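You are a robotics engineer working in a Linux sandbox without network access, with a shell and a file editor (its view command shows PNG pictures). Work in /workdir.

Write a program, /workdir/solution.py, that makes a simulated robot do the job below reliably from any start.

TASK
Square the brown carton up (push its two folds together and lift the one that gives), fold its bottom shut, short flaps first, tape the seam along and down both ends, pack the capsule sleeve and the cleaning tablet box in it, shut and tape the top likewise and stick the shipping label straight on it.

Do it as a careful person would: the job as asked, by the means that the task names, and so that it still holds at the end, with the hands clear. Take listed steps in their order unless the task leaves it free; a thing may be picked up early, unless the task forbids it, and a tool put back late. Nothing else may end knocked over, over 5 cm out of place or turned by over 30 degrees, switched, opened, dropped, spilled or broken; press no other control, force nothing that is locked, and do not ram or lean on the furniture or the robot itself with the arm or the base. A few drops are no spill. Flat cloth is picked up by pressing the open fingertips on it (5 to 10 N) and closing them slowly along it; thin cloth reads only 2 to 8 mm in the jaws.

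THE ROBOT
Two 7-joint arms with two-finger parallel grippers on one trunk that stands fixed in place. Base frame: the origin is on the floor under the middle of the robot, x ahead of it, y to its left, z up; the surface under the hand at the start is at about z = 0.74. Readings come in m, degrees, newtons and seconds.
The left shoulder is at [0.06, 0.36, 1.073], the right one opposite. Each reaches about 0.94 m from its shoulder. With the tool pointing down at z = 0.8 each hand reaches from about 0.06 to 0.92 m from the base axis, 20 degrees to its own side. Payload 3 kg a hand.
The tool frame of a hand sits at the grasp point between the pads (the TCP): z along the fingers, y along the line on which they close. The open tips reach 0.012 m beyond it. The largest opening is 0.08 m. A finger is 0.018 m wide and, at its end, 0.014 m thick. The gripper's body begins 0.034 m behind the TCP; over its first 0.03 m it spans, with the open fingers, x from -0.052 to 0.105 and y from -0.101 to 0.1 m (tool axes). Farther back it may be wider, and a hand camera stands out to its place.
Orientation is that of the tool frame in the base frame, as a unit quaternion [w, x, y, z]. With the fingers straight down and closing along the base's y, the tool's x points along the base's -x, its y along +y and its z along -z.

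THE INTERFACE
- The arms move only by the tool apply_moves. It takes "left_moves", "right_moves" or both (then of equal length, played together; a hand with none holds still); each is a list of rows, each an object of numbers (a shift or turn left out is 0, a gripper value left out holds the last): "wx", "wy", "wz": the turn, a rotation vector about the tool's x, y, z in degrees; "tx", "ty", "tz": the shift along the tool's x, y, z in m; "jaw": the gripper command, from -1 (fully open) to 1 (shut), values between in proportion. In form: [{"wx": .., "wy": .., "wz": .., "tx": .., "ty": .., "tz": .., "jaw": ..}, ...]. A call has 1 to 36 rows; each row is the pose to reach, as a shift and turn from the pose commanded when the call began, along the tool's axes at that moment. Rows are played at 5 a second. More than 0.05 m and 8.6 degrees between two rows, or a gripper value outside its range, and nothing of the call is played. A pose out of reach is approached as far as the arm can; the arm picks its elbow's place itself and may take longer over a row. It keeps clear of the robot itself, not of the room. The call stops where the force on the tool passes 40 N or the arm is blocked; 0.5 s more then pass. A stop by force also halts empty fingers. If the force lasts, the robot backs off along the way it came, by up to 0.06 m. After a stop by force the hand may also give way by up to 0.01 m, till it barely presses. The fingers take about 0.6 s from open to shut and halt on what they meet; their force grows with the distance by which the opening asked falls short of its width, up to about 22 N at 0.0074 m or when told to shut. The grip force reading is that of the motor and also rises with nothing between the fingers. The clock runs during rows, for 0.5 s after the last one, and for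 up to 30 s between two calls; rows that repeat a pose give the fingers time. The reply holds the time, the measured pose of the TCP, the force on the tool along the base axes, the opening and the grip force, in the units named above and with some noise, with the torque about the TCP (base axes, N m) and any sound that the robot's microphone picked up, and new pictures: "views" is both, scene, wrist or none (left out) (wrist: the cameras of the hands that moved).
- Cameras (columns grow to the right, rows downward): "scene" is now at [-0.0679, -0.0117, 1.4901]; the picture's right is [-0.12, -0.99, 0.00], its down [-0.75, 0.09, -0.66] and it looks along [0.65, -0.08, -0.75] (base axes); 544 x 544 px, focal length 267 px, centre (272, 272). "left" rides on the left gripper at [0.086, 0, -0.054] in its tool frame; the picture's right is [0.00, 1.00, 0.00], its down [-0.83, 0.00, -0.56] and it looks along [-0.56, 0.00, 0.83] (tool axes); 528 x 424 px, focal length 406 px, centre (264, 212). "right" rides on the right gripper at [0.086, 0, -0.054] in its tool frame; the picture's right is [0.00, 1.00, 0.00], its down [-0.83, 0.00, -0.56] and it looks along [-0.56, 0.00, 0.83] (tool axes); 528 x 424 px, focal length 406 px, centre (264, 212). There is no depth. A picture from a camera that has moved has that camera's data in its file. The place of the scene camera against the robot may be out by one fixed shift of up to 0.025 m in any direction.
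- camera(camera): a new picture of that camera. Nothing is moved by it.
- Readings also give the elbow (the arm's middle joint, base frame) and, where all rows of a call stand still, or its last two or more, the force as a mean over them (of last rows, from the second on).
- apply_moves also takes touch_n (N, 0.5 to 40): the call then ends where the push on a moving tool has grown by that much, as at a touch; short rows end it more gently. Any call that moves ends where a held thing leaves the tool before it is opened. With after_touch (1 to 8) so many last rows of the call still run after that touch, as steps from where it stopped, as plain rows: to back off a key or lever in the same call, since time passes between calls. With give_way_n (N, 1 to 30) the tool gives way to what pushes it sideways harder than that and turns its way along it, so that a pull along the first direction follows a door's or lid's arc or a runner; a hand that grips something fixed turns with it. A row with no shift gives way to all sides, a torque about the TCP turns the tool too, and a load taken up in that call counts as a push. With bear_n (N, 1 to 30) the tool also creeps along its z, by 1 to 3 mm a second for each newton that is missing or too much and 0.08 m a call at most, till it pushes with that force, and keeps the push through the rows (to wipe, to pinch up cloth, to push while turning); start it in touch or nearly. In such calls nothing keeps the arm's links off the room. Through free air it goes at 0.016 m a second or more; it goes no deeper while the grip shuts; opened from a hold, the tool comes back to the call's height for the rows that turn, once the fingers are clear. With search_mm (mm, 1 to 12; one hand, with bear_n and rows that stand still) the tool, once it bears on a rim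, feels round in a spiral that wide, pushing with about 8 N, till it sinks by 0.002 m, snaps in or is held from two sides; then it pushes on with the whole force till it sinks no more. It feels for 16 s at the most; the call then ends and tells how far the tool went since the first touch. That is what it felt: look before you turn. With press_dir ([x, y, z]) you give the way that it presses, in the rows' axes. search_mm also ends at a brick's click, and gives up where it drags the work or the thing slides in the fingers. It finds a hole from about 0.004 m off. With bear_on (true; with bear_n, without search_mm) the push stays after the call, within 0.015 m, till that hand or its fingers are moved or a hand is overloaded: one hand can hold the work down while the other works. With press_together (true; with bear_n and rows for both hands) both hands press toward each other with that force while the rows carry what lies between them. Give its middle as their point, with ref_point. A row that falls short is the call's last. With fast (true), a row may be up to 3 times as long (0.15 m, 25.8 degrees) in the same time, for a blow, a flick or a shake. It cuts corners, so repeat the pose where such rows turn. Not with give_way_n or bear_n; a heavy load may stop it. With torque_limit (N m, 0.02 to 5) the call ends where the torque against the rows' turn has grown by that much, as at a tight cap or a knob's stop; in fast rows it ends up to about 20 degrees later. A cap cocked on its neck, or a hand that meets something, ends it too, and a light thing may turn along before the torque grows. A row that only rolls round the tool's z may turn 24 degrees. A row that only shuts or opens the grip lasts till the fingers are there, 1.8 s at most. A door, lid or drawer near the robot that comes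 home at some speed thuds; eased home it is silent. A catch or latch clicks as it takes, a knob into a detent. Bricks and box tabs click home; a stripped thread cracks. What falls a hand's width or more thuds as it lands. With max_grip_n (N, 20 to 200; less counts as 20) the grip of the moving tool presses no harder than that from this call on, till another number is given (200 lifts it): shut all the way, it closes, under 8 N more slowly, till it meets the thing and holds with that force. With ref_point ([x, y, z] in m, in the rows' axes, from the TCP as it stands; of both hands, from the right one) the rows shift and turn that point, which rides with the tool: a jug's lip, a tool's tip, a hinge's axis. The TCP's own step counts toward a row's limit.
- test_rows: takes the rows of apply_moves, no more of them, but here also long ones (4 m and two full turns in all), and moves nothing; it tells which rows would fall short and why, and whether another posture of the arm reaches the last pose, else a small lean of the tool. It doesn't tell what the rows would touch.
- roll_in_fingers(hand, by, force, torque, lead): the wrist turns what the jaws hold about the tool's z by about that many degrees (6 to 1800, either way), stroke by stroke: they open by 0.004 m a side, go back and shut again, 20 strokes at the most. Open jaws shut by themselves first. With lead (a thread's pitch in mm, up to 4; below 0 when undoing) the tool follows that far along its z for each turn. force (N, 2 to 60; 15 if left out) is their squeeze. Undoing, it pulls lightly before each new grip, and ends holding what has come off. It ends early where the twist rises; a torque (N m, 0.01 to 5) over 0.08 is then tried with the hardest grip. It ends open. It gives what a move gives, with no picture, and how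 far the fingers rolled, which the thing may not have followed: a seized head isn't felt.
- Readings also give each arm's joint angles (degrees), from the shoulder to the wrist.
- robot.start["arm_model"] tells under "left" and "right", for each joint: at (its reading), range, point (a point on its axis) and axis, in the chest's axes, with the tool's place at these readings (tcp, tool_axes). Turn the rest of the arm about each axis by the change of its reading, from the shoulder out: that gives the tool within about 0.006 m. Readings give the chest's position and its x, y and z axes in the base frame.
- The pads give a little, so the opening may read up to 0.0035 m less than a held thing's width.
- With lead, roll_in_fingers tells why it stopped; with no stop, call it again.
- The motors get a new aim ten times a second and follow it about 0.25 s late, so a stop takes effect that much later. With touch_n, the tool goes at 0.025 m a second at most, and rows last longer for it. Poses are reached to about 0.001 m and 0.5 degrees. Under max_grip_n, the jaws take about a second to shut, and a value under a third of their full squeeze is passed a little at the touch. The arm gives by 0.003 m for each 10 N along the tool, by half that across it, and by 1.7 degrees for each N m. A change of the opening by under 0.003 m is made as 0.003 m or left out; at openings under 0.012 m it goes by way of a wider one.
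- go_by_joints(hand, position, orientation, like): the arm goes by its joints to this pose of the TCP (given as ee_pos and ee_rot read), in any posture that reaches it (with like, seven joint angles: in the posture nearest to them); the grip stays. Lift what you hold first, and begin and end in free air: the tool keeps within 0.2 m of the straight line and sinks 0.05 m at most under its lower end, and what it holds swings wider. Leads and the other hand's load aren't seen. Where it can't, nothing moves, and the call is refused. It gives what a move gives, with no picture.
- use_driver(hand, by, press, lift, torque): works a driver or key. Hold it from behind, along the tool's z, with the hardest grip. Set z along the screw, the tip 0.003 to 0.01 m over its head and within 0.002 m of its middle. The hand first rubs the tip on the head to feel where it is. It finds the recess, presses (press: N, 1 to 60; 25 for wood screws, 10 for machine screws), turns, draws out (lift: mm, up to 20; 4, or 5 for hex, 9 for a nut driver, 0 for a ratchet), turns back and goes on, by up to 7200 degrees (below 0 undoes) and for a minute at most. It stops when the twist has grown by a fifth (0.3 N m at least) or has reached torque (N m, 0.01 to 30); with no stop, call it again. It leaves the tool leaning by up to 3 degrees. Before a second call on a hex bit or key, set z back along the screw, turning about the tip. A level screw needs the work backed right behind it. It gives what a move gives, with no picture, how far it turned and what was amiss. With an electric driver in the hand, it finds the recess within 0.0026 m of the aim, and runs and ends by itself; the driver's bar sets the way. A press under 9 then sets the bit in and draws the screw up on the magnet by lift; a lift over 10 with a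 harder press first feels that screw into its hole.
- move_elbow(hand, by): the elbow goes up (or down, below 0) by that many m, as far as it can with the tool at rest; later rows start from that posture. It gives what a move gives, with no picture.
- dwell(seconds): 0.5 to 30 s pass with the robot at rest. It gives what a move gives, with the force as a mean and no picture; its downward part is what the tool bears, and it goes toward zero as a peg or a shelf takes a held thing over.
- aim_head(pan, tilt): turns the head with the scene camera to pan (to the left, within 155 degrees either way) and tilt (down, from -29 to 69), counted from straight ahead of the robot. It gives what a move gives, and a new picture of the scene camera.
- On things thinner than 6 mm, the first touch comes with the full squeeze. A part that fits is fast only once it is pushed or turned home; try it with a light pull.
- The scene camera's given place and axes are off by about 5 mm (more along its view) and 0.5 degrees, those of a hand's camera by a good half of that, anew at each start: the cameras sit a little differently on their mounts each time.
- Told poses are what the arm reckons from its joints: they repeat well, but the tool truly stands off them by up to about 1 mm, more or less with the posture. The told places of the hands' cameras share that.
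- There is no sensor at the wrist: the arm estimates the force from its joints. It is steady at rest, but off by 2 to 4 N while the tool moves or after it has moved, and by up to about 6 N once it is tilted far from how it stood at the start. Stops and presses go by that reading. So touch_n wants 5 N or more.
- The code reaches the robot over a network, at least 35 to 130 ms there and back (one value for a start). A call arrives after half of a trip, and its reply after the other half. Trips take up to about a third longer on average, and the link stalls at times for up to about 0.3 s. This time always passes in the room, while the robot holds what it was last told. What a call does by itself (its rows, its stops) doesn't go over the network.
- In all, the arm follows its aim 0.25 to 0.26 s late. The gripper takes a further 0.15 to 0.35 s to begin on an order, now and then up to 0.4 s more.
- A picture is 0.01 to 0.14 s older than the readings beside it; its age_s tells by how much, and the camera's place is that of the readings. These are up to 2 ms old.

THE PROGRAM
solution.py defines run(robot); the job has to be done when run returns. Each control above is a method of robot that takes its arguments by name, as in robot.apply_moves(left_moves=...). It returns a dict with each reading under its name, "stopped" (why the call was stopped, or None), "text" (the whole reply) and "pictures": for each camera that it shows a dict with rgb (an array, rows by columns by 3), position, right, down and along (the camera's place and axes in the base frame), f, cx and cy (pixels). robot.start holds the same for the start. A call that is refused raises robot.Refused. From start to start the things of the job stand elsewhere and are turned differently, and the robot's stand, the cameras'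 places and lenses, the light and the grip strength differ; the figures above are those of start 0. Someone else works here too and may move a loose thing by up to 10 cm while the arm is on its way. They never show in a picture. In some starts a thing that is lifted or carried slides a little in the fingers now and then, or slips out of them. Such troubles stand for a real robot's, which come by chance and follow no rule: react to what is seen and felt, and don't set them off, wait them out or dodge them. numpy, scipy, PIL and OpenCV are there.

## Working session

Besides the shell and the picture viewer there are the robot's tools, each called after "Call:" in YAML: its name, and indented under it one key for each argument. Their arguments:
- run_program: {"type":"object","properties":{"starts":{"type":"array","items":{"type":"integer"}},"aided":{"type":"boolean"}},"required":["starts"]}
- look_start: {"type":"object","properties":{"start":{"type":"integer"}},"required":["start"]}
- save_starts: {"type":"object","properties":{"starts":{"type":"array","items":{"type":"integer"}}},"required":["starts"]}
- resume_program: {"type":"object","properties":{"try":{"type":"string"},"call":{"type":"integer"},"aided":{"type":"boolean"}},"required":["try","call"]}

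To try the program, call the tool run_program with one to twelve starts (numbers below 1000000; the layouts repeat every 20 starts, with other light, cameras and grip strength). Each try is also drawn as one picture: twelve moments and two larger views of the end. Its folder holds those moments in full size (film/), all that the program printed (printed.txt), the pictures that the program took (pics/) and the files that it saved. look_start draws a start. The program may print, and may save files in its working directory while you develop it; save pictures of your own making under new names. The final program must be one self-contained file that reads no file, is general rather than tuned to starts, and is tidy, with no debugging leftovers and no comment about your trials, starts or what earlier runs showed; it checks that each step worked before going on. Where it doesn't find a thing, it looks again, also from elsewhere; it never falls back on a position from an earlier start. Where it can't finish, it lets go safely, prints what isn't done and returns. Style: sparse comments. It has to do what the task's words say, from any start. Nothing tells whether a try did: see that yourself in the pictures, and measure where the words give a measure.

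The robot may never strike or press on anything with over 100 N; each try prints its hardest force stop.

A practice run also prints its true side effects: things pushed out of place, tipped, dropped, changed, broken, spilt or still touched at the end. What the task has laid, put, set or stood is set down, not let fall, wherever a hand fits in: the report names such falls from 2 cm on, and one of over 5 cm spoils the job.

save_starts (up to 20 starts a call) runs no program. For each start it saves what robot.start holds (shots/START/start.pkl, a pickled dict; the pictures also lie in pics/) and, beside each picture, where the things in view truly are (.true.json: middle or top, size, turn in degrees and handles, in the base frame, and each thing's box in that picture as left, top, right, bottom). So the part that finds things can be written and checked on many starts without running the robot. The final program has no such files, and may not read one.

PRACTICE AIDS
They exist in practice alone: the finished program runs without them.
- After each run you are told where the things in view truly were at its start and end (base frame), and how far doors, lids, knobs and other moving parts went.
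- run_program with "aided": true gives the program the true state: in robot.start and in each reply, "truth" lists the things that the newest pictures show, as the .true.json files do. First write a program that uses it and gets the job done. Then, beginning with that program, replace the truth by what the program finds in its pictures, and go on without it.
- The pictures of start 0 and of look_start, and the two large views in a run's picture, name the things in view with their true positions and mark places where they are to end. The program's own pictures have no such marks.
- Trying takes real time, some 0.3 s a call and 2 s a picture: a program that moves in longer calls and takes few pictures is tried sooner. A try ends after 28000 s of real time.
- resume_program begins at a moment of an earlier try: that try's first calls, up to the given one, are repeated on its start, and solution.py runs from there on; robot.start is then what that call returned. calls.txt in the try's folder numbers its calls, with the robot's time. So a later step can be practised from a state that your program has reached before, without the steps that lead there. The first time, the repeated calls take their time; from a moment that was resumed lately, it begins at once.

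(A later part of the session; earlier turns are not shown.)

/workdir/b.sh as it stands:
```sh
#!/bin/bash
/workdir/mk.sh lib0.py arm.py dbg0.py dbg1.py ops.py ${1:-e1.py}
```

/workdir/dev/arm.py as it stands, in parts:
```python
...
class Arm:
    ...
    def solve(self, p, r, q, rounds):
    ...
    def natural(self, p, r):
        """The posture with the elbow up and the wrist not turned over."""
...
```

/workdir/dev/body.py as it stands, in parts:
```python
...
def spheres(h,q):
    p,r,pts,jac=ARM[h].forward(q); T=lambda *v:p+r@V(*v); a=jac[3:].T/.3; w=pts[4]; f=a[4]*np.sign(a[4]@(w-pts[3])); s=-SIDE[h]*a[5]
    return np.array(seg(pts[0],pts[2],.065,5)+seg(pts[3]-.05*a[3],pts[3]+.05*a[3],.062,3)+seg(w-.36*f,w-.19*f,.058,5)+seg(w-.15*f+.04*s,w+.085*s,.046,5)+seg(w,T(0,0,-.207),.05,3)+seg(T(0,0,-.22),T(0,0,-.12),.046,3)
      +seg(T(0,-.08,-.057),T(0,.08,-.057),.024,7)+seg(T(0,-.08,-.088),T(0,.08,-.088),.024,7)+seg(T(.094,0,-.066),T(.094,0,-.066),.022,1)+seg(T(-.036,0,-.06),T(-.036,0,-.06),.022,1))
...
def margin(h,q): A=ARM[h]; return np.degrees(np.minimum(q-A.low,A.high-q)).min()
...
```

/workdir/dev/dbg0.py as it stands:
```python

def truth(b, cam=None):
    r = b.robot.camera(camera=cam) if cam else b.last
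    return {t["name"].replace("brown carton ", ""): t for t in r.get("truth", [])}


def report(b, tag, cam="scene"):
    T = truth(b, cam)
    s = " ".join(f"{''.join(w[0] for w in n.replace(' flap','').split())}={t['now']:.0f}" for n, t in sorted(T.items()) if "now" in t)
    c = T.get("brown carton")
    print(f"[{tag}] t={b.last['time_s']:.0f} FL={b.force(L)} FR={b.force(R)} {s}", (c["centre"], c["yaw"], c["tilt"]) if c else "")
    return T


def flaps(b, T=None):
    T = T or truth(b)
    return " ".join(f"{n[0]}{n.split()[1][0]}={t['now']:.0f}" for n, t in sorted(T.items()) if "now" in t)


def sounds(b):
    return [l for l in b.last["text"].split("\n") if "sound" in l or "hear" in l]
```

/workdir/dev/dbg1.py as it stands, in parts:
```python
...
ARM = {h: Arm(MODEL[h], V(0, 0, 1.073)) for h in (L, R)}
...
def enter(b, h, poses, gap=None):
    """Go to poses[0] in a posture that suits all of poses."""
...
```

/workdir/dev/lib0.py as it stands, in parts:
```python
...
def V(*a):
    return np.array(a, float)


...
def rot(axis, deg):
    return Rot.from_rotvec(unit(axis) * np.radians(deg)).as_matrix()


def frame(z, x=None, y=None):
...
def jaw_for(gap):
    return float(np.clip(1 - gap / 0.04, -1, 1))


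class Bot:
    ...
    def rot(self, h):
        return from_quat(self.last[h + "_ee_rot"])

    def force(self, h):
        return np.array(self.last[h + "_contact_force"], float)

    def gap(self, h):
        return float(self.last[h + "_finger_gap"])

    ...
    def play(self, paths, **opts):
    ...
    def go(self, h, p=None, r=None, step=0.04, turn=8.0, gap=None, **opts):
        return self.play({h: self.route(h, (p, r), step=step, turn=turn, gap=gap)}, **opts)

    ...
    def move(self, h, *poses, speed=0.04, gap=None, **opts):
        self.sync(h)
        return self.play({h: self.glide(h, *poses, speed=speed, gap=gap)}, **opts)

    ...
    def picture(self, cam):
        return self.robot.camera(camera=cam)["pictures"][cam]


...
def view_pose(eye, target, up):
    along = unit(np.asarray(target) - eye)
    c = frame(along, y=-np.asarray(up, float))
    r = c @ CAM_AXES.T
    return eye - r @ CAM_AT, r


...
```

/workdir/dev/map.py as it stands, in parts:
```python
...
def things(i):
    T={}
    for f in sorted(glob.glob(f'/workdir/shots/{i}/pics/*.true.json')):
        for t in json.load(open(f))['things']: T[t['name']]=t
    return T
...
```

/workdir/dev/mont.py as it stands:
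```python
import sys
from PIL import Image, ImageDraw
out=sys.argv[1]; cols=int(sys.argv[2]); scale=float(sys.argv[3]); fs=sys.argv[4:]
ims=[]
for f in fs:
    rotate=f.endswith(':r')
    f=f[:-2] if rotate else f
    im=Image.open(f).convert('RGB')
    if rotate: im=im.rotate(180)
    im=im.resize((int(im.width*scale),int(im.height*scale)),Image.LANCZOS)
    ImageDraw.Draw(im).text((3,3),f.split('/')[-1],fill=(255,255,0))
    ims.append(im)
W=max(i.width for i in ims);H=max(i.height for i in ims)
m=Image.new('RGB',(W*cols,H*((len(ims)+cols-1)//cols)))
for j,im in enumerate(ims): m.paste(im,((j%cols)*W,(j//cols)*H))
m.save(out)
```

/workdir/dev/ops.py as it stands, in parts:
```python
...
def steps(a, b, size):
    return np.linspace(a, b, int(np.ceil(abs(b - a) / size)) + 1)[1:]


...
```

View /workdir/pics/m.png

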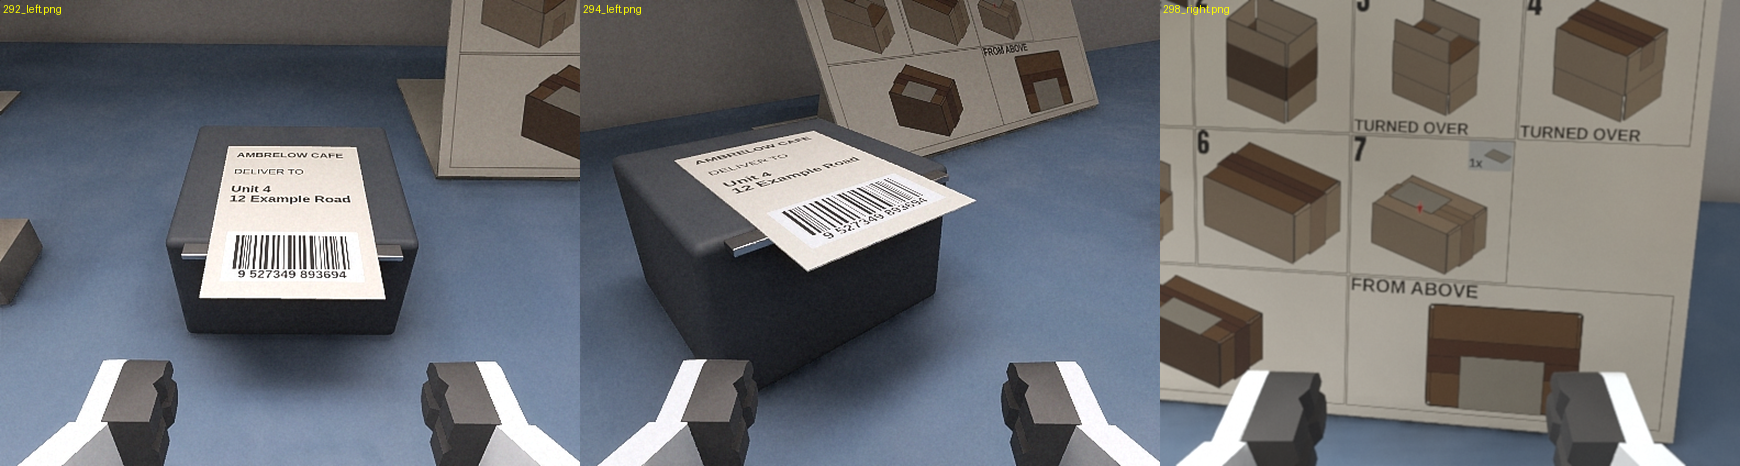

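```bash
cd /workdir; python3 - <<'EOF'
import numpy as np
exec(open('dev/map.py').read().split("if __name__")[0])
for i in range(20):
    T=things(i); l=T.get('shipping label'); f=T.get('label feeder')
    if not l: print(i,None); continue
    c=np.array(l['centre']); d=np.array(f['centre'])[:2]-c[:2]; a=np.radians(l['yaw']+90); u=np.array([np.cos(a),np.sin(a)])
    print(i,'end',(c[:2]-0.057*u).round(3),'dir %.0f'%np.degrees(a), 'off',round(d@u,3),round(np.cross(u,d),3), c[2], l['size'], f['size'])
from PIL import Image
im=Image.open('runs/069_start14/film.png'); print(im.size)
im.crop((0,600,1280,1000)).resize((1920,600),Image.LANCZOS).save('pics/m.png')
EOF
```

```text
<stdin>:7: DeprecationWarning: Arrays of 2-dimensional vectors are deprecated. Use arrays of 3-dimensional vectors instead. (deprecated in NumPy 2.0)
Traceback (most recent call last):
  File "<stdin>", line 7, in <module>
TypeError: type numpy.ndarray doesn't define __round__ method
```

View /workdir/pics/m.png

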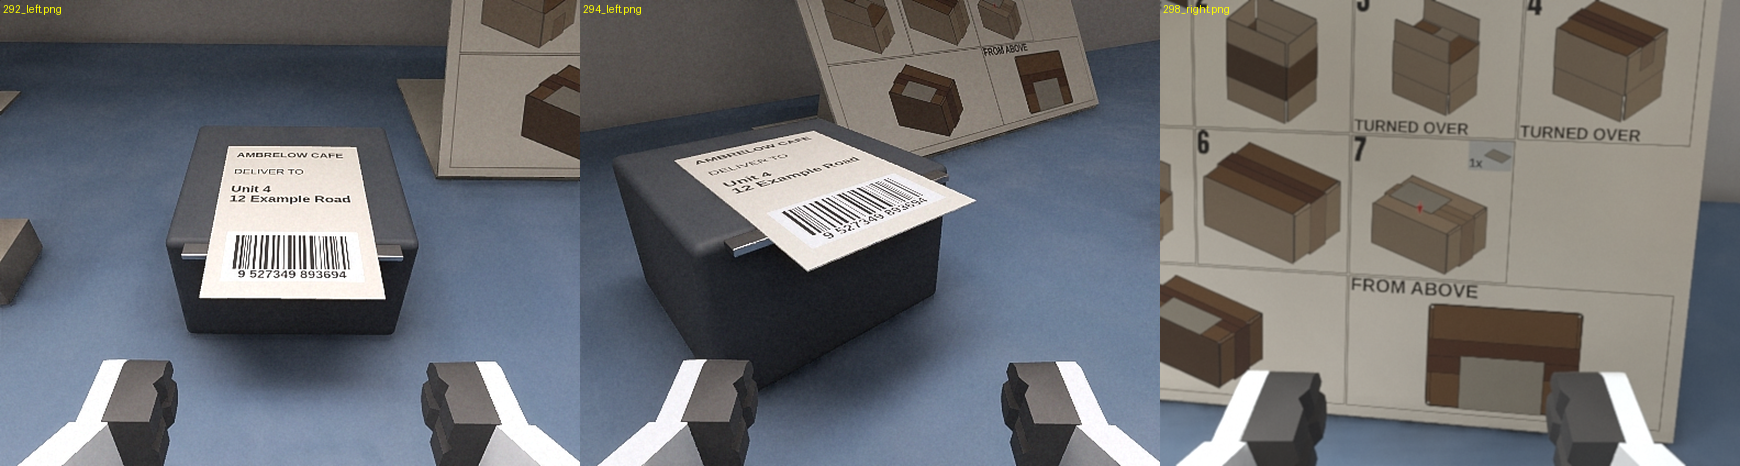

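```bash
cd /workdir; python3 - <<'EOF'
import numpy as np
exec(open('dev/map.py').read().split("if __name__")[0])
for i in range(20):
    T=things(i); l=T.get('shipping label'); f=T.get('label feeder')
    if not l: print(i,None); continue
    c=np.array(l['centre']); d=np.array(f['centre'])[:2]-c[:2]; a=np.radians(l['yaw']+90); u=np.array([np.cos(a),np.sin(a)])
    print(i,'end',(c[:2]-0.057*u).round(3),'dir %.0f'%np.degrees(a), 'off %.3f'%(d@u), c[2], l['size'], f['size'])
from PIL import Image
im=Image.open('runs/069_start14/film.png'); print(im.size)
im.crop((150,720,480,900)).resize((1320,720),Image.LANCZOS).save('pics/m.png')
EOF
```

```text
0 end [0.475 0.17 ] dir -14 off 0.026 0.815 [0.076, 0.114, 0.0] [0.12, 0.118, 0.075]
1 end [0.417 0.316] dir -6 off 0.026 0.815 [0.076, 0.114, 0.0] [0.12, 0.118, 0.075]
2 end [0.378 0.204] dir -30 off 0.026 0.815 [0.076, 0.114, 0.0] [0.12, 0.118, 0.075]
3 end [0.578 0.233] dir 19 off 0.027 0.815 [0.076, 0.114, 0.0] [0.12, 0.118, 0.075]
4 end [0.549 0.195] dir -25 off 0.025 0.815 [0.076, 0.114, 0.0] [0.12, 0.118, 0.075]
5 end [0.629 0.189] dir -12 off 0.027 0.815 [0.076, 0.114, 0.0] [0.12, 0.118, 0.075]
6 end [0.372 0.307] dir -39 off 0.026 0.815 [0.076, 0.114, 0.0] [0.12, 0.118, 0.075]
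7 end [0.368 0.214] dir -12 off 0.025 0.815 [0.076, 0.114, 0.0] [0.12, 0.118, 0.075]
8 end [0.528 0.307] dir -5 off 0.026 0.815 [0.076, 0.114, 0.0] [0.12, 0.118, 0.075]
9 end [0.488 0.21 ] dir 0 off 0.026 0.815 [0.076, 0.114, 0.0] [0.12, 0.118, 0.075]
10 end [0.538 0.21 ] dir 0 off 0.026 0.815 [0.076, 0.114, 0.0] [0.12, 0.118, 0.075]
11 end [0.538 0.16 ] dir 0 off 0.026 0.815 [0.076, 0.114, 0.0] [0.12, 0.118, 0.075]
12 end [0.613 0.26 ] dir -33 off 0.027 0.815 [0.076, 0.114, 0.0] [0.12, 0.118, 0.075]
13 end [0.46  0.175] dir 10 off 0.026 0.815 [0.076, 0.114, 0.0] [0.12, 0.118, 0.075]
14 end [0.538 0.21 ] dir 0 off 0.026 0.815 [0.076, 0.114, 0.0] [0.12, 0.118, 0.075]
15 end [0.442 0.141] dir 25 off 0.026 0.815 [0.076, 0.114, 0.0] [0.12, 0.118, 0.075]
16 end [0.536 0.277] dir -4 off 0.026 0.815 [0.076, 0.114, 0.0] [0.12, 0.118, 0.075]
17 end [0.646 0.227] dir 28 off 0.026 0.815 [0.076, 0.114, 0.0] [0.12, 0.118, 0.075]
18 end [0.607 0.19 ] dir 0 off 0.026 0.815 [0.076, 0.114, 0.0] [0.12, 0.118, 0.075]
19 end [0.491 0.23 ] dir 33 off 0.026 0.815 [0.076, 0.114, 0.0] [0.12, 0.118, 0.075]
(1280, 1000)
```

View /workdir/pics/m.png

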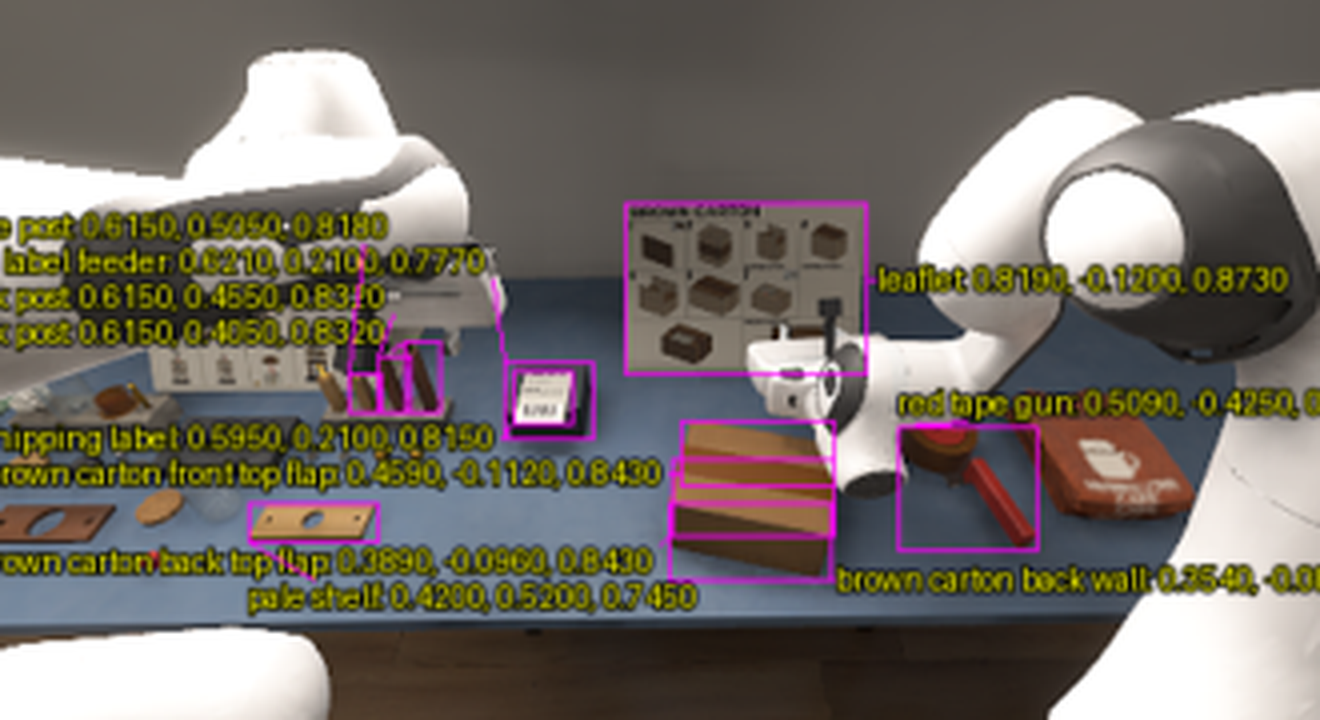

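```bash
cd /workdir/dev; cat > k11.py <<'EOF'
exec(open('body.py').read())
exec(open('map.py').read().split("if __name__")[0])
def pinch(end,d,tau,side,az=0):
    K=rot(Z,d+az); z=K@V(np.cos(np.radians(tau)),0,-np.sin(np.radians(tau)))
    r=frame(z,x=K@Y*side); return end+rot(Z,d)@X*0.012-0.012*z,r
def best(h,p,r,n=24):
    rng=np.random.default_rng(0); out=[]
    for k in range(n):
        q=np.radians(np.array([0,10,0,135,0,90,-45])+rng.normal(size=7)*[50,25,50,15,90,40,90]); q,miss,_,_=ARM[h].solve(p,r,np.clip(q,ARM[h].low,ARM[h].high),40)
        if miss<1e-3:
            s=spheres(h,q); low=(s[:24,2]-s[:24,3])[s[:24,0]>0.15].min(initial=2)
            if low>0.78: out.append((margin(h,q),q))
    return max(out,key=lambda v:v[0]) if out else (-99,np.zeros(7))
if __name__=='__main__':
  for i in (14,1,2,6,7,15,19,17):
    l=things(i)['shipping label']; d=l['yaw']+90; end=np.array(l['centre'])-0.057*rot(Z,d)@X
    print(i,end[:2].round(2),d,{h:[max(round(best(h,*pinch(end,d,tau,s))[0]) for s in (1,-1)) for tau in (32,45,60)] for h in (L,R)})
  l=things(14)['shipping label']; d=l['yaw']+90; end=np.array(l['centre'])-0.057*rot(Z,d)@X
  for s in (1,-1): print(s,np.degrees(best(L,*pinch(end,d,45,s))[1]).round())
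EOF
time python3 k11.py
```

```text
14 [0.54 0.21] 0.0 {'left': [12, 23, 41], 'right': [50, 51, 51]}
1 [0.42 0.32] -6.0 {'left': [-99, 4, 18], 'right': [41, 44, 45]}
2 [0.38 0.2 ] -30.0 {'left': [-99, 3, 17], 'right': [50, 56, 60]}
6 [0.37 0.31] -39.0 {'left': [2, 5, 11], 'right': [-99, 30, 40]}
7 [0.37 0.21] -12.0 {'left': [4, 6, 16], 'right': [56, 60, 61]}
15 [0.44 0.14] 25.0 {'left': [27, 27, 28], 'right': [33, 49, 57]}
19 [0.49 0.23] 33.0 {'left': [28, 29, 29], 'right': [32, 51, 52]}
17 [0.65 0.23] 28.0 {'left': [52, 53, 54], 'right': [37, 38, 37]}
1 [ -32.   26.   46.  140. -141.   34.   50.]
-1 [ -20.   23.   35.  139. -142.   30. -124.]
real	0m17.952s
user	0m17.477s
sys	0m0.182s
```

```bash
cd /workdir/dev; cat >> ops.py <<'EOF'


def pinch_pose(at, heading, pitch, side=1):
    """Fingers pitched down along heading, one above the other; at is where their tips meet."""
    K = rot(Z, heading)
    r = frame(K @ rot(Y, pitch) @ X, x=side * K @ Y)
    return at - 0.012 * r[:, 2], r
EOF
cat > k12.py <<'EOF'
exec(open('k11.py').read().split("if __name__=='__main__':\n  for i")[0].replace("__main__","x"))
for s in (1,-1):
    for at,hd in ((V(.55,.21,.815),0),(V(.40,-.15,.87),77)):
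        p=pinch_pose(at,hd,45,s); q=ARM[R].natural(*p); print(s,np.degrees(q).round(),margin(R,q).round(),np.degrees(best(R,*p)[1]).round())
p=view_pose(V(.56,.36,.93),V(.56,.2,.82),Z); q=ARM[L].natural(*p); print(p[0],np.degrees(q).round())
EOF
python3 k12.py
```

```text
1 [  53.   48.    0.   90.  -74.   36. -156.] 51.0 [  55.   48.   -2.   90.  -73.   35. -156.]
1 [ 24.  -4.   0. 160. 100.  35. -56.] 14.0 [ 86.  -7. -62. 159.  99.  29. -57.]
-1 [ 52.  48.   2.  90. -75.  37.  24.] 51.0 [ 59.  48.  -7.  91. -69.  33.  23.]
-1 [-29.  23.  26. 156. -84. -33. -86.] 0.0 [ 109.  -42. -113.  166.  -47.  -10. -132.]
[0.56   0.3064 0.8438] [-14.  42.  -4. 116.  75.  99.  20.]
```

```bash
cd /workdir/dev; cat > e2.py <<'EOF'

def run(robot):
    b = Bot(robot)
    end = V(0.538, 0.21, 0.815)
    p = view_pose(V(.56, .36, .96), V(.55, .2, .83), Z)
    enter(b, L, [p])
    p, r = pinch_pose(end + 0.013 * X, 0, 45)
    enter(b, R, [(p - 0.05 * r[:, 2] + 0.08 * Z, r), (p, r)], gap=0.03)
    b.move(R, (p - 0.04 * r[:, 2], r), gap=0.032)
    b.move(R, (p, r), speed=0.01)
    f = b.force(R)
    def st(tag):
        T = truth(b, L)
        print(tag, b.gap(R), (b.force(R) - f).round(), [(t["centre"], t["yaw"], t["tilt"]) for n, t in T.items() if "label" in n], sounds(b))
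    st("at")
    b.play({R: [(p, r, jaw_for(g)) for g in (0.026, 0.02, 0.014, 0, 0, 0, 0)]})
    st("shut")
    for d in (V(-0.005, 0, 0.01), V(-0.015, 0, 0.03), V(-0.03, 0, 0.07), V(-0.04, 0, 0.11)):
        b.go(R, p + d, step=0.005)
        st(d)
EOF
../b.sh e2.py
```

```text
ok
```

Call:
resume_program:
  try: "068_start14"
  call: 235
  aided: true

```text
start 14: the program ran to its end; ended at 644 s after 15 calls; force stops 0; side effects: order label is still touched; dt low is still touched; dt low is still touched; capsule sleeve was let fall 2 cm into its place; cleaning tablet box was let fall 2 cm into its place; picture: runs/070_start14/film.png
truly, at the start (base frame, m): capsule sleeve middle [0.65, -0.02, 0.76], turned -87.0 degrees; brown carton inside top [0.4, -0.05, 0.813], turned -90.0 degrees; cleaning tablet box middle [0.61, -0.207, 0.757], turned 77.0 degrees; shipping label middle [0.595, 0.21, 0.815], turned -90.0 degrees; long dark post middle [0.615, 0.405, 0.832], turned -90.0 degrees; label feeder middle [0.621, 0.21, 0.777], turned -90.0 degrees; long dark post middle [0.615, 0.455, 0.832], turned -90.0 degrees; short pale post middle [0.615, 0.505, 0.818], turned -90.0 degrees; brown carton back top flap middle [0.531, -0.19, 0.751], turned to 0.0 degrees (shut 90.0, open 0.0); post rack middle [0.615, 0.48, 0.758], turned -90.0 degrees; brown carton back wall middle [0.445, -0.19, 0.751], turned to 178.0 degrees (shut 90.0, open 0.0); short pale post middle [0.615, 0.555, 0.818], turned -90.0 degrees; red tape gun middle [0.509, -0.426, 0.769], turned 10.0 degrees; brown carton back bottom flap middle [0.359, -0.19, 0.751], turned to 0.0 degrees (shut 90.0, open 0.0); brown carton front top flap middle [0.531, -0.05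, 0.742], turned to 0.0 degrees (shut 90.0, open 0.0); brown carton left top flap middle [0.527, -0.02, 0.748], turned to 0.0 degrees (shut 90.0, open 0.0)
truly, at the end (base frame, m): brown carton middle [0.494, -0.12, 0.792], turned -103.0 degrees; shipping label middle [0.539, 0.21, 0.886], turned -90.0 degrees; label feeder middle [0.621, 0.21, 0.777], turned -90.0 degrees; post rack middle [0.618, 0.486, 0.758], turned -88.0 degrees; brown carton left wall middle [0.448, -0.005, 0.792], turned to 89.8 degrees (shut 90.0, open 0.0); short pale post middle [0.616, 0.561, 0.818], turned -87.0 degrees; brown carton left top flap middle [0.439, -0.04, 0.839], turned to 90.0 degrees (shut 90.0, open 0.0); pale shelf middle [0.42, 0.52, 0.745], turned -90.0 degrees; brown carton front top flap middle [0.459, -0.112, 0.843], turned to 90.3 degrees (shut 90.0, open 0.0); brown carton back top flap middle [0.389, -0.096, 0.843], turned to 90.3 degrees (shut 90.0, open 0.0); brown carton back wall middle [0.354, -0.088, 0.792], turned to 90.2 degrees (shut 90.0, open 0.0); brown carton back bottom flap middle [0.389, -0.096, 0.742], turned to 90.0 degrees (shut 90.0, open 0.0); small carafe middle [0.445, 0.665, 0.774], turned -90.0 degrees; slate tower foot middle [0.55, 0.71, 0.753], turned -90.0 degrees
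truly, parts that move: brown carton back top flap turns from 90 (shut) to 0 (open) degrees: 0 at the start, 0 to 90.3 on the way, 90.3 at the end; brown carton back wall turns from 90 (shut) to 0 (open) degrees: 178 at the start, 90.2 to 178 on the way, 90.2 at the end; brown carton back bottom flap turns from 90 (shut) to 0 (open) degrees: 0 at the start, 0 to 90 on the way, 90 at the end; brown carton front top flap turns from 90 (shut) to 0 (open) degrees: 0 at the start, 0 to 90.3 on the way, 90.3 at the end; brown carton left top flap turns from 90 (shut) to 0 (open) degrees: 0 at the start, 0 to 90 on the way, 90 at the end; brown carton right top flap turns from 90 (shut) to 0 (open) degrees: 90 at the start, 90 to 90 on the way, 90 at the end; brown carton right wall turns from 90 (shut) to 0 (open) degrees: 89.8 at the start, 89.8 to 89.8 on the way, 89.8 at the end; brown carton left wall turns from 90 (shut) to 0 (open) degrees: 89.8 at the start, 89.8 to 89.8 on the way, 89.8 at the end
enter left rows 25 57
SHORT left [ 0.0027 -0.0041  0.0083] 6 [-17.   33.4   0.4 118.6  66.9  90.5  23.4] 
enter right joints 46 > -20 -15 [  55.   32.    3.   99.  -67.   42. -163.]
at 0.032 [0. 0. 0.] [([0.595, 0.21, 0.815], -90.0, 0), ([0.621, 0.21, 0.777], -90.0, 0)] []
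shut 0.0057 [-6. -5.  8.] [([0.596, 0.21, 0.82], -91.0, 0), ([0.621, 0.21, 0.777], -90.0, 0)] []
[-0.005  0.     0.01 ] 0.0023 [ 4. -2.  5.] [([0.591, 0.21, 0.834], -91.0, 31), ([0.621, 0.21, 0.777], -90.0, 0)] []
[-0.015  0.     0.03 ] 0.0003 [ 0. -4. -1.] [([0.58, 0.21, 0.833], -90.0, 13), ([0.621, 0.21, 0.777], -90.0, 0)] []
[-0.03  0.    0.07] 0.0003 [ 1. -4. -1.] [([0.557, 0.21, 0.853], -90.0, 43), ([0.621, 0.21, 0.777], -90.0, 0)] []
[-0.04  0.    0.11] 0.0003 [ 2. -3. -2.] [([0.539, 0.21, 0.886], -90.0, 55), ([0.621, 0.21, 0.777], -90.0, 0)] []
```

```bash
cd /workdir; python3 dev/mont.py pics/m.png 3 1 $(ls runs/070_start14/pics/*left.png | tail -6)
```

```text
(no output)
```

View /workdir/pics/m.png

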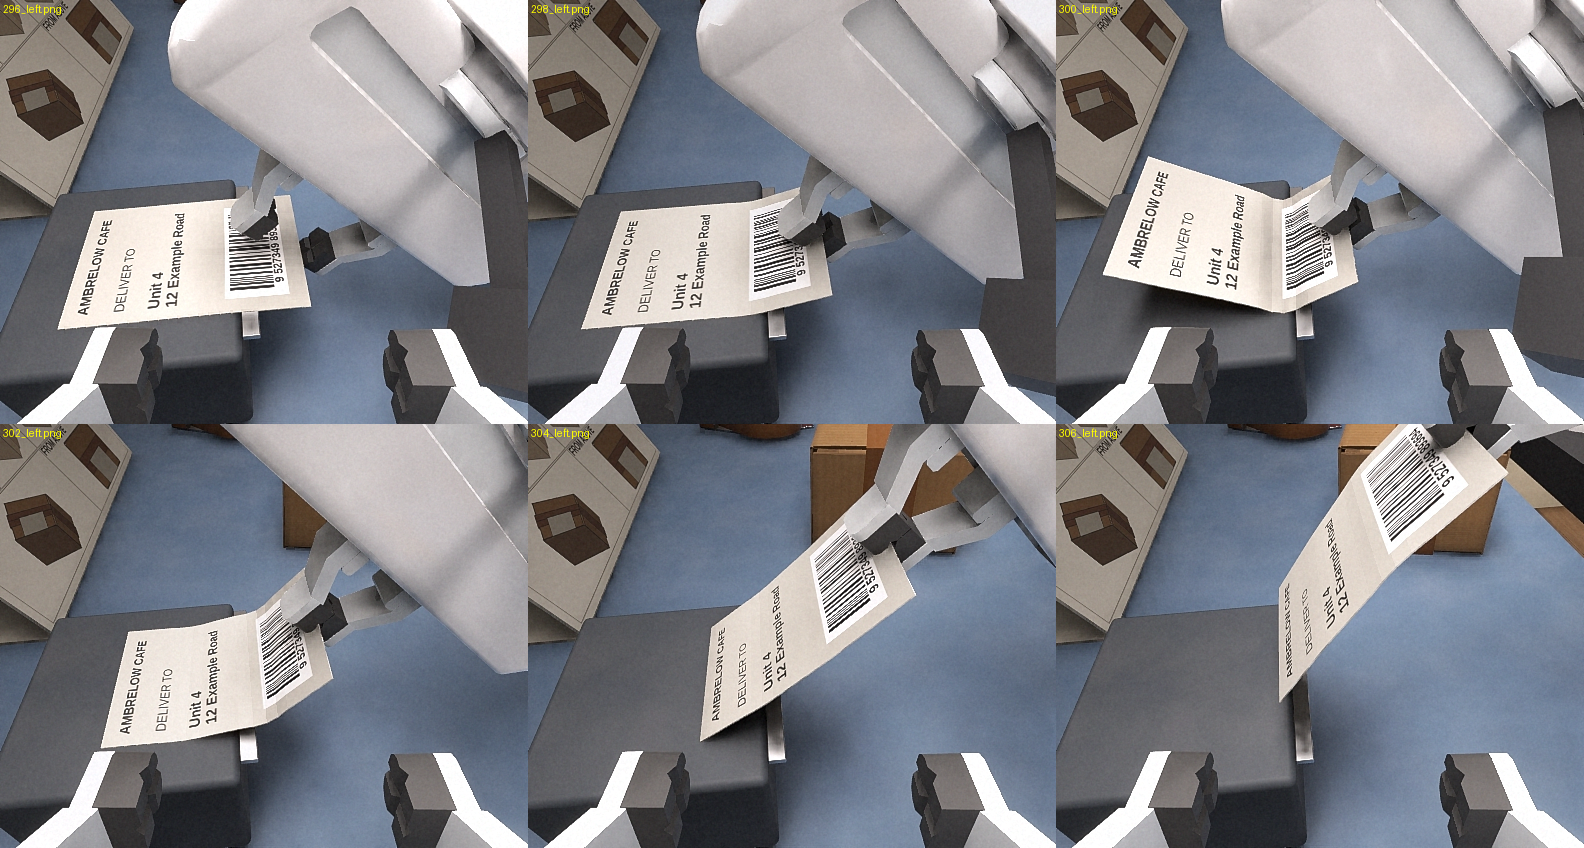

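```bash
cd /workdir/dev; cat >> ops.py <<'EOF'


def take_label(b, end, heading, pitch=45):
    K = rot(Z, heading)
    hinge = end + 0.038 * K @ X
    def pose(lift):
        return pinch_pose(hinge - 0.025 * K @ rot(Y, lift) @ X, heading, pitch)
    p, r = pose(0)
    enter(b, R, [(p - 0.04 * r[:, 2] + 0.08 * Z, r), (p, r)], gap=0.032)
    b.move(R, (p - 0.04 * r[:, 2], r), gap=0.032)
    b.move(R, (p, r), speed=0.01)
    f = b.force(R)
    b.play({R: [(*pose(a), jaw_for(np.interp(a, (0, pitch), (0.032, 0.016)))) for a in steps(0, pitch, 7)] + [(*pose(pitch), 1.0)] * 5})
    print("pinch", b.gap(R), (b.force(R) - f).round(), label_truth(b))
    p = b.cmd[R][0]
    b.move(R, (p + K @ V(-0.015, 0, 0.03), r), (p + K @ V(-0.03, 0, 0.14), r), speed=0.012)
    print("lifted", b.gap(R), label_truth(b))


def label_truth(b):
    return [(t["centre"], t["yaw"], t["tilt"]) for n, t in truth(b).items() if "shipping" in n], sounds(b)
EOF
cat > e2.py <<'EOF'

def run(robot):
    b = Bot(robot)
    top, yaw = V(0.4245, -0.104, 0.8455), -13.4
    K = rot(Z, yaw)
    take_label(b, V(0.538, 0.21, 0.815), 0)
    mid = top + K @ V(-0.028, 0, 0)
    far = mid + 0.057 * K @ Y
    def pose(back, up):
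        return pinch_pose(far + K @ V(0, -back, up), yaw + 90, 45)
    b.move(R, (V(0.47, 0.0, 1.02), rot(Z, 40) @ b.cmd[R][1]), pose(0.06, 0.12))
    p = view_pose(top + K @ V(-0.13, 0.2, 0.16), mid + 0.02 * Z, Z)
    enter(b, L, [p])
    f = b.force(R)
    def st(tag):
        b.picture(L)
        print(tag, b.gap(R), (b.force(R) - f).round(), label_truth(b))
    for back, up in ((0.058, 0.085), (0.06, 0.075), (0.075, 0.055), (0.087, 0.035), (0.093, 0.02)):
        b.go(R, *pose(back, up), step=0.004)
        st(up)
    b.play({R: [(*b.cmd[R], jaw_for(0.012))] * 5})
    st("open")
    b.go(R, b.cmd[R][0] - 0.02 * b.cmd[R][1][:, 2], step=0.003)
    st("back")
    b.go(R, b.cmd[R][0] - 0.03 * b.cmd[R][1][:, 2], step=0.006)
    st("back")
    print(mid)
EOF
../b.sh e2.py
```

```text
ok
```

Call:
resume_program:
  try: "068_start14"
  call: 235
  aided: true

```text
start 14: the program crashed; ended at 620 s after 1 calls; force stops 0; side effects: capsule sleeve was let fall 2 cm into its place; cleaning tablet box was let fall 2 cm into its place; picture: runs/071_start14/film.png
truly, at the start (base frame, m): capsule sleeve middle [0.65, -0.02, 0.76], turned -87.0 degrees; brown carton inside top [0.4, -0.05, 0.813], turned -90.0 degrees; cleaning tablet box middle [0.61, -0.207, 0.757], turned 77.0 degrees; shipping label middle [0.595, 0.21, 0.815], turned -90.0 degrees; long dark post middle [0.615, 0.405, 0.832], turned -90.0 degrees; label feeder middle [0.621, 0.21, 0.777], turned -90.0 degrees; long dark post middle [0.615, 0.455, 0.832], turned -90.0 degrees; short pale post middle [0.615, 0.505, 0.818], turned -90.0 degrees; brown carton back top flap middle [0.531, -0.19, 0.751], turned to 0.0 degrees (shut 90.0, open 0.0); post rack middle [0.615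, 0.48, 0.758], turned -90.0 degrees; brown carton back wall middle [0.445, -0.19, 0.751], turned to 178.0 degrees (shut 90.0, open 0.0); short pale post middle [0.615, 0.555, 0.818], turned -90.0 degrees; red tape gun middle [0.509, -0.426, 0.769], turned 10.0 degrees; brown carton back bottom flap middle [0.359, -0.19, 0.751], turned to 0.0 degrees (shut 90.0, open 0.0); brown carton front top flap middle [0.531, -0.05, 0.742], turned to 0.0 degrees (shut 90.0, open 0.0); brown carton left top flap middle [0.527, -0.02, 0.748], turned to 0.0 degrees (shut 90.0, open 0.0)
truly, at the end (base frame, m): brown carton middle [0.494, -0.12, 0.792], turned -103.0 degrees; shipping label middle [0.595, 0.21, 0.815], turned -90.0 degrees; brown carton right top flap middle [0.409, -0.168, 0.839], turned to 90.0 degrees (shut 90.0, open 0.0); red tape gun middle [0.509, -0.425, 0.769], turned 10.0 degrees; brown carton right wall middle [0.401, -0.203, 0.792], turned to 89.8 degrees (shut 90.0, open 0.0); long dark post middle [0.615, 0.405, 0.832], turned -90.0 degrees; brown carton front top flap middle [0.459, -0.112, 0.843], turned to 90.3 degrees (shut 90.0, open 0.0); long dark post middle [0.615, 0.455, 0.832], turned -90.0 degrees; label feeder middle [0.621, 0.21, 0.777], turned -90.0 degrees; folded orange t-shirt middle [0.521, -0.635, 0.791], turned -90.0 degrees; brown carton back top flap middle [0.389, -0.096, 0.843], turned to 90.3 degrees (shut 90.0, open 0.0); brown carton left top flap middle [0.439, -0.04, 0.839], turned to 90.0 degrees (shut 90.0, open 0.0); brown carton left wall middle [0.448, -0.005, 0.792], turned to 89.8 degrees (shut 90.0, open 0.0); folded orange t-shirt middle [0.522, -0.64, 0.771], turned -89.0 degrees; short pale post middle [0.615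, 0.505, 0.818], turned -90.0 degrees; folded orange t-shirt middle [0.52, -0.633, 0.75], turned -91.0 degrees
truly, parts that move: brown carton back top flap turns from 90 (shut) to 0 (open) degrees: 0 at the start, 0 to 90.3 on the way, 90.3 at the end; brown carton back wall turns from 90 (shut) to 0 (open) degrees: 178 at the start, 90.2 to 178 on the way, 90.2 at the end; brown carton back bottom flap turns from 90 (shut) to 0 (open) degrees: 0 at the start, 0 to 0 on the way, 0 at the end; brown carton front top flap turns from 90 (shut) to 0 (open) degrees: 0 at the start, 0 to 90.3 on the way, 90.3 at the end; brown carton left top flap turns from 90 (shut) to 0 (open) degrees: 0 at the start, 0 to 90 on the way, 90 at the end; brown carton right top flap turns from 90 (shut) to 0 (open) degrees: 90 at the start, 90 to 90 on the way, 90 at the end; brown carton right wall turns from 90 (shut) to 0 (open) degrees: 89.8 at the start, 89.8 to 89.8 on the way, 89.8 at the end; brown carton left wall turns from 90 (shut) to 0 (open) degrees: 89.8 at the start, 89.8 to 89.8 on the way, 89.8 at the end
enter right joints 46 > -20 -15 [  54.   34.    3.   98.  -67.   41. -163.]
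Traceback (most recent call last):
  File "solution.py", line 673, in run
    take_label(b, V(0.538, 0.21, 0.815), 0)
    ~~~~~~~~~~^^^^^^^^^^^^^^^^^^^^^^^^^^^^^
  File "solution.py", line 655, in take_label
    enter(b, R, [(p - 0.04 * r[:, 2] + 0.08 * Z, r), (p, r)], gap=0.032)
    ~~~~~^^^^^^^^^^^^^^^^^^^^^^^^^^^^^^^^^^^^^^^^^^^^^^^^^^^^^^^^^^^^^^^
  File "solution.py", line 272, in enter
    by_joints(b, h, *poses[0], np.degrees(like))
    ~~~~~~~~~^^^^^^^^^^^^^^^^^^^^^^^^^^^^^^^^^^^
  File "solution.py", line 162, in by_joints
    b.take(b.robot.go_by_joints(hand=h, position=[float(v) for v in p], orientation=to_quat(r), like=[float(v) for v in like]))
           ~~~~~~~~~~~~~~~~~~~~^^^^^^^^^^^^^^^^^^^^^^^^^^^^^^^^^^^^^^^^^^^^^^^^^^^^^^^^^^^^^^^^^^^^^^^^^^^^^^^^^^^^^^^^^^^^^^^
Refused: it found no way there; nothing moved
```

```bash
cd /workdir; python3 dev/mont.py pics/m.png 4 0.8 $(ls runs/071_start14/pics/*left.png | tail -8)
```

```text
ls: cannot access 'runs/071_start14/pics/*left.png': No such file or directory
Traceback (most recent call last):
  File "/workdir/dev/mont.py", line 13, in <module>
    W=max(i.width for i in ims);H=max(i.height for i in ims)
ValueError: max() iterable argument is empty
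```

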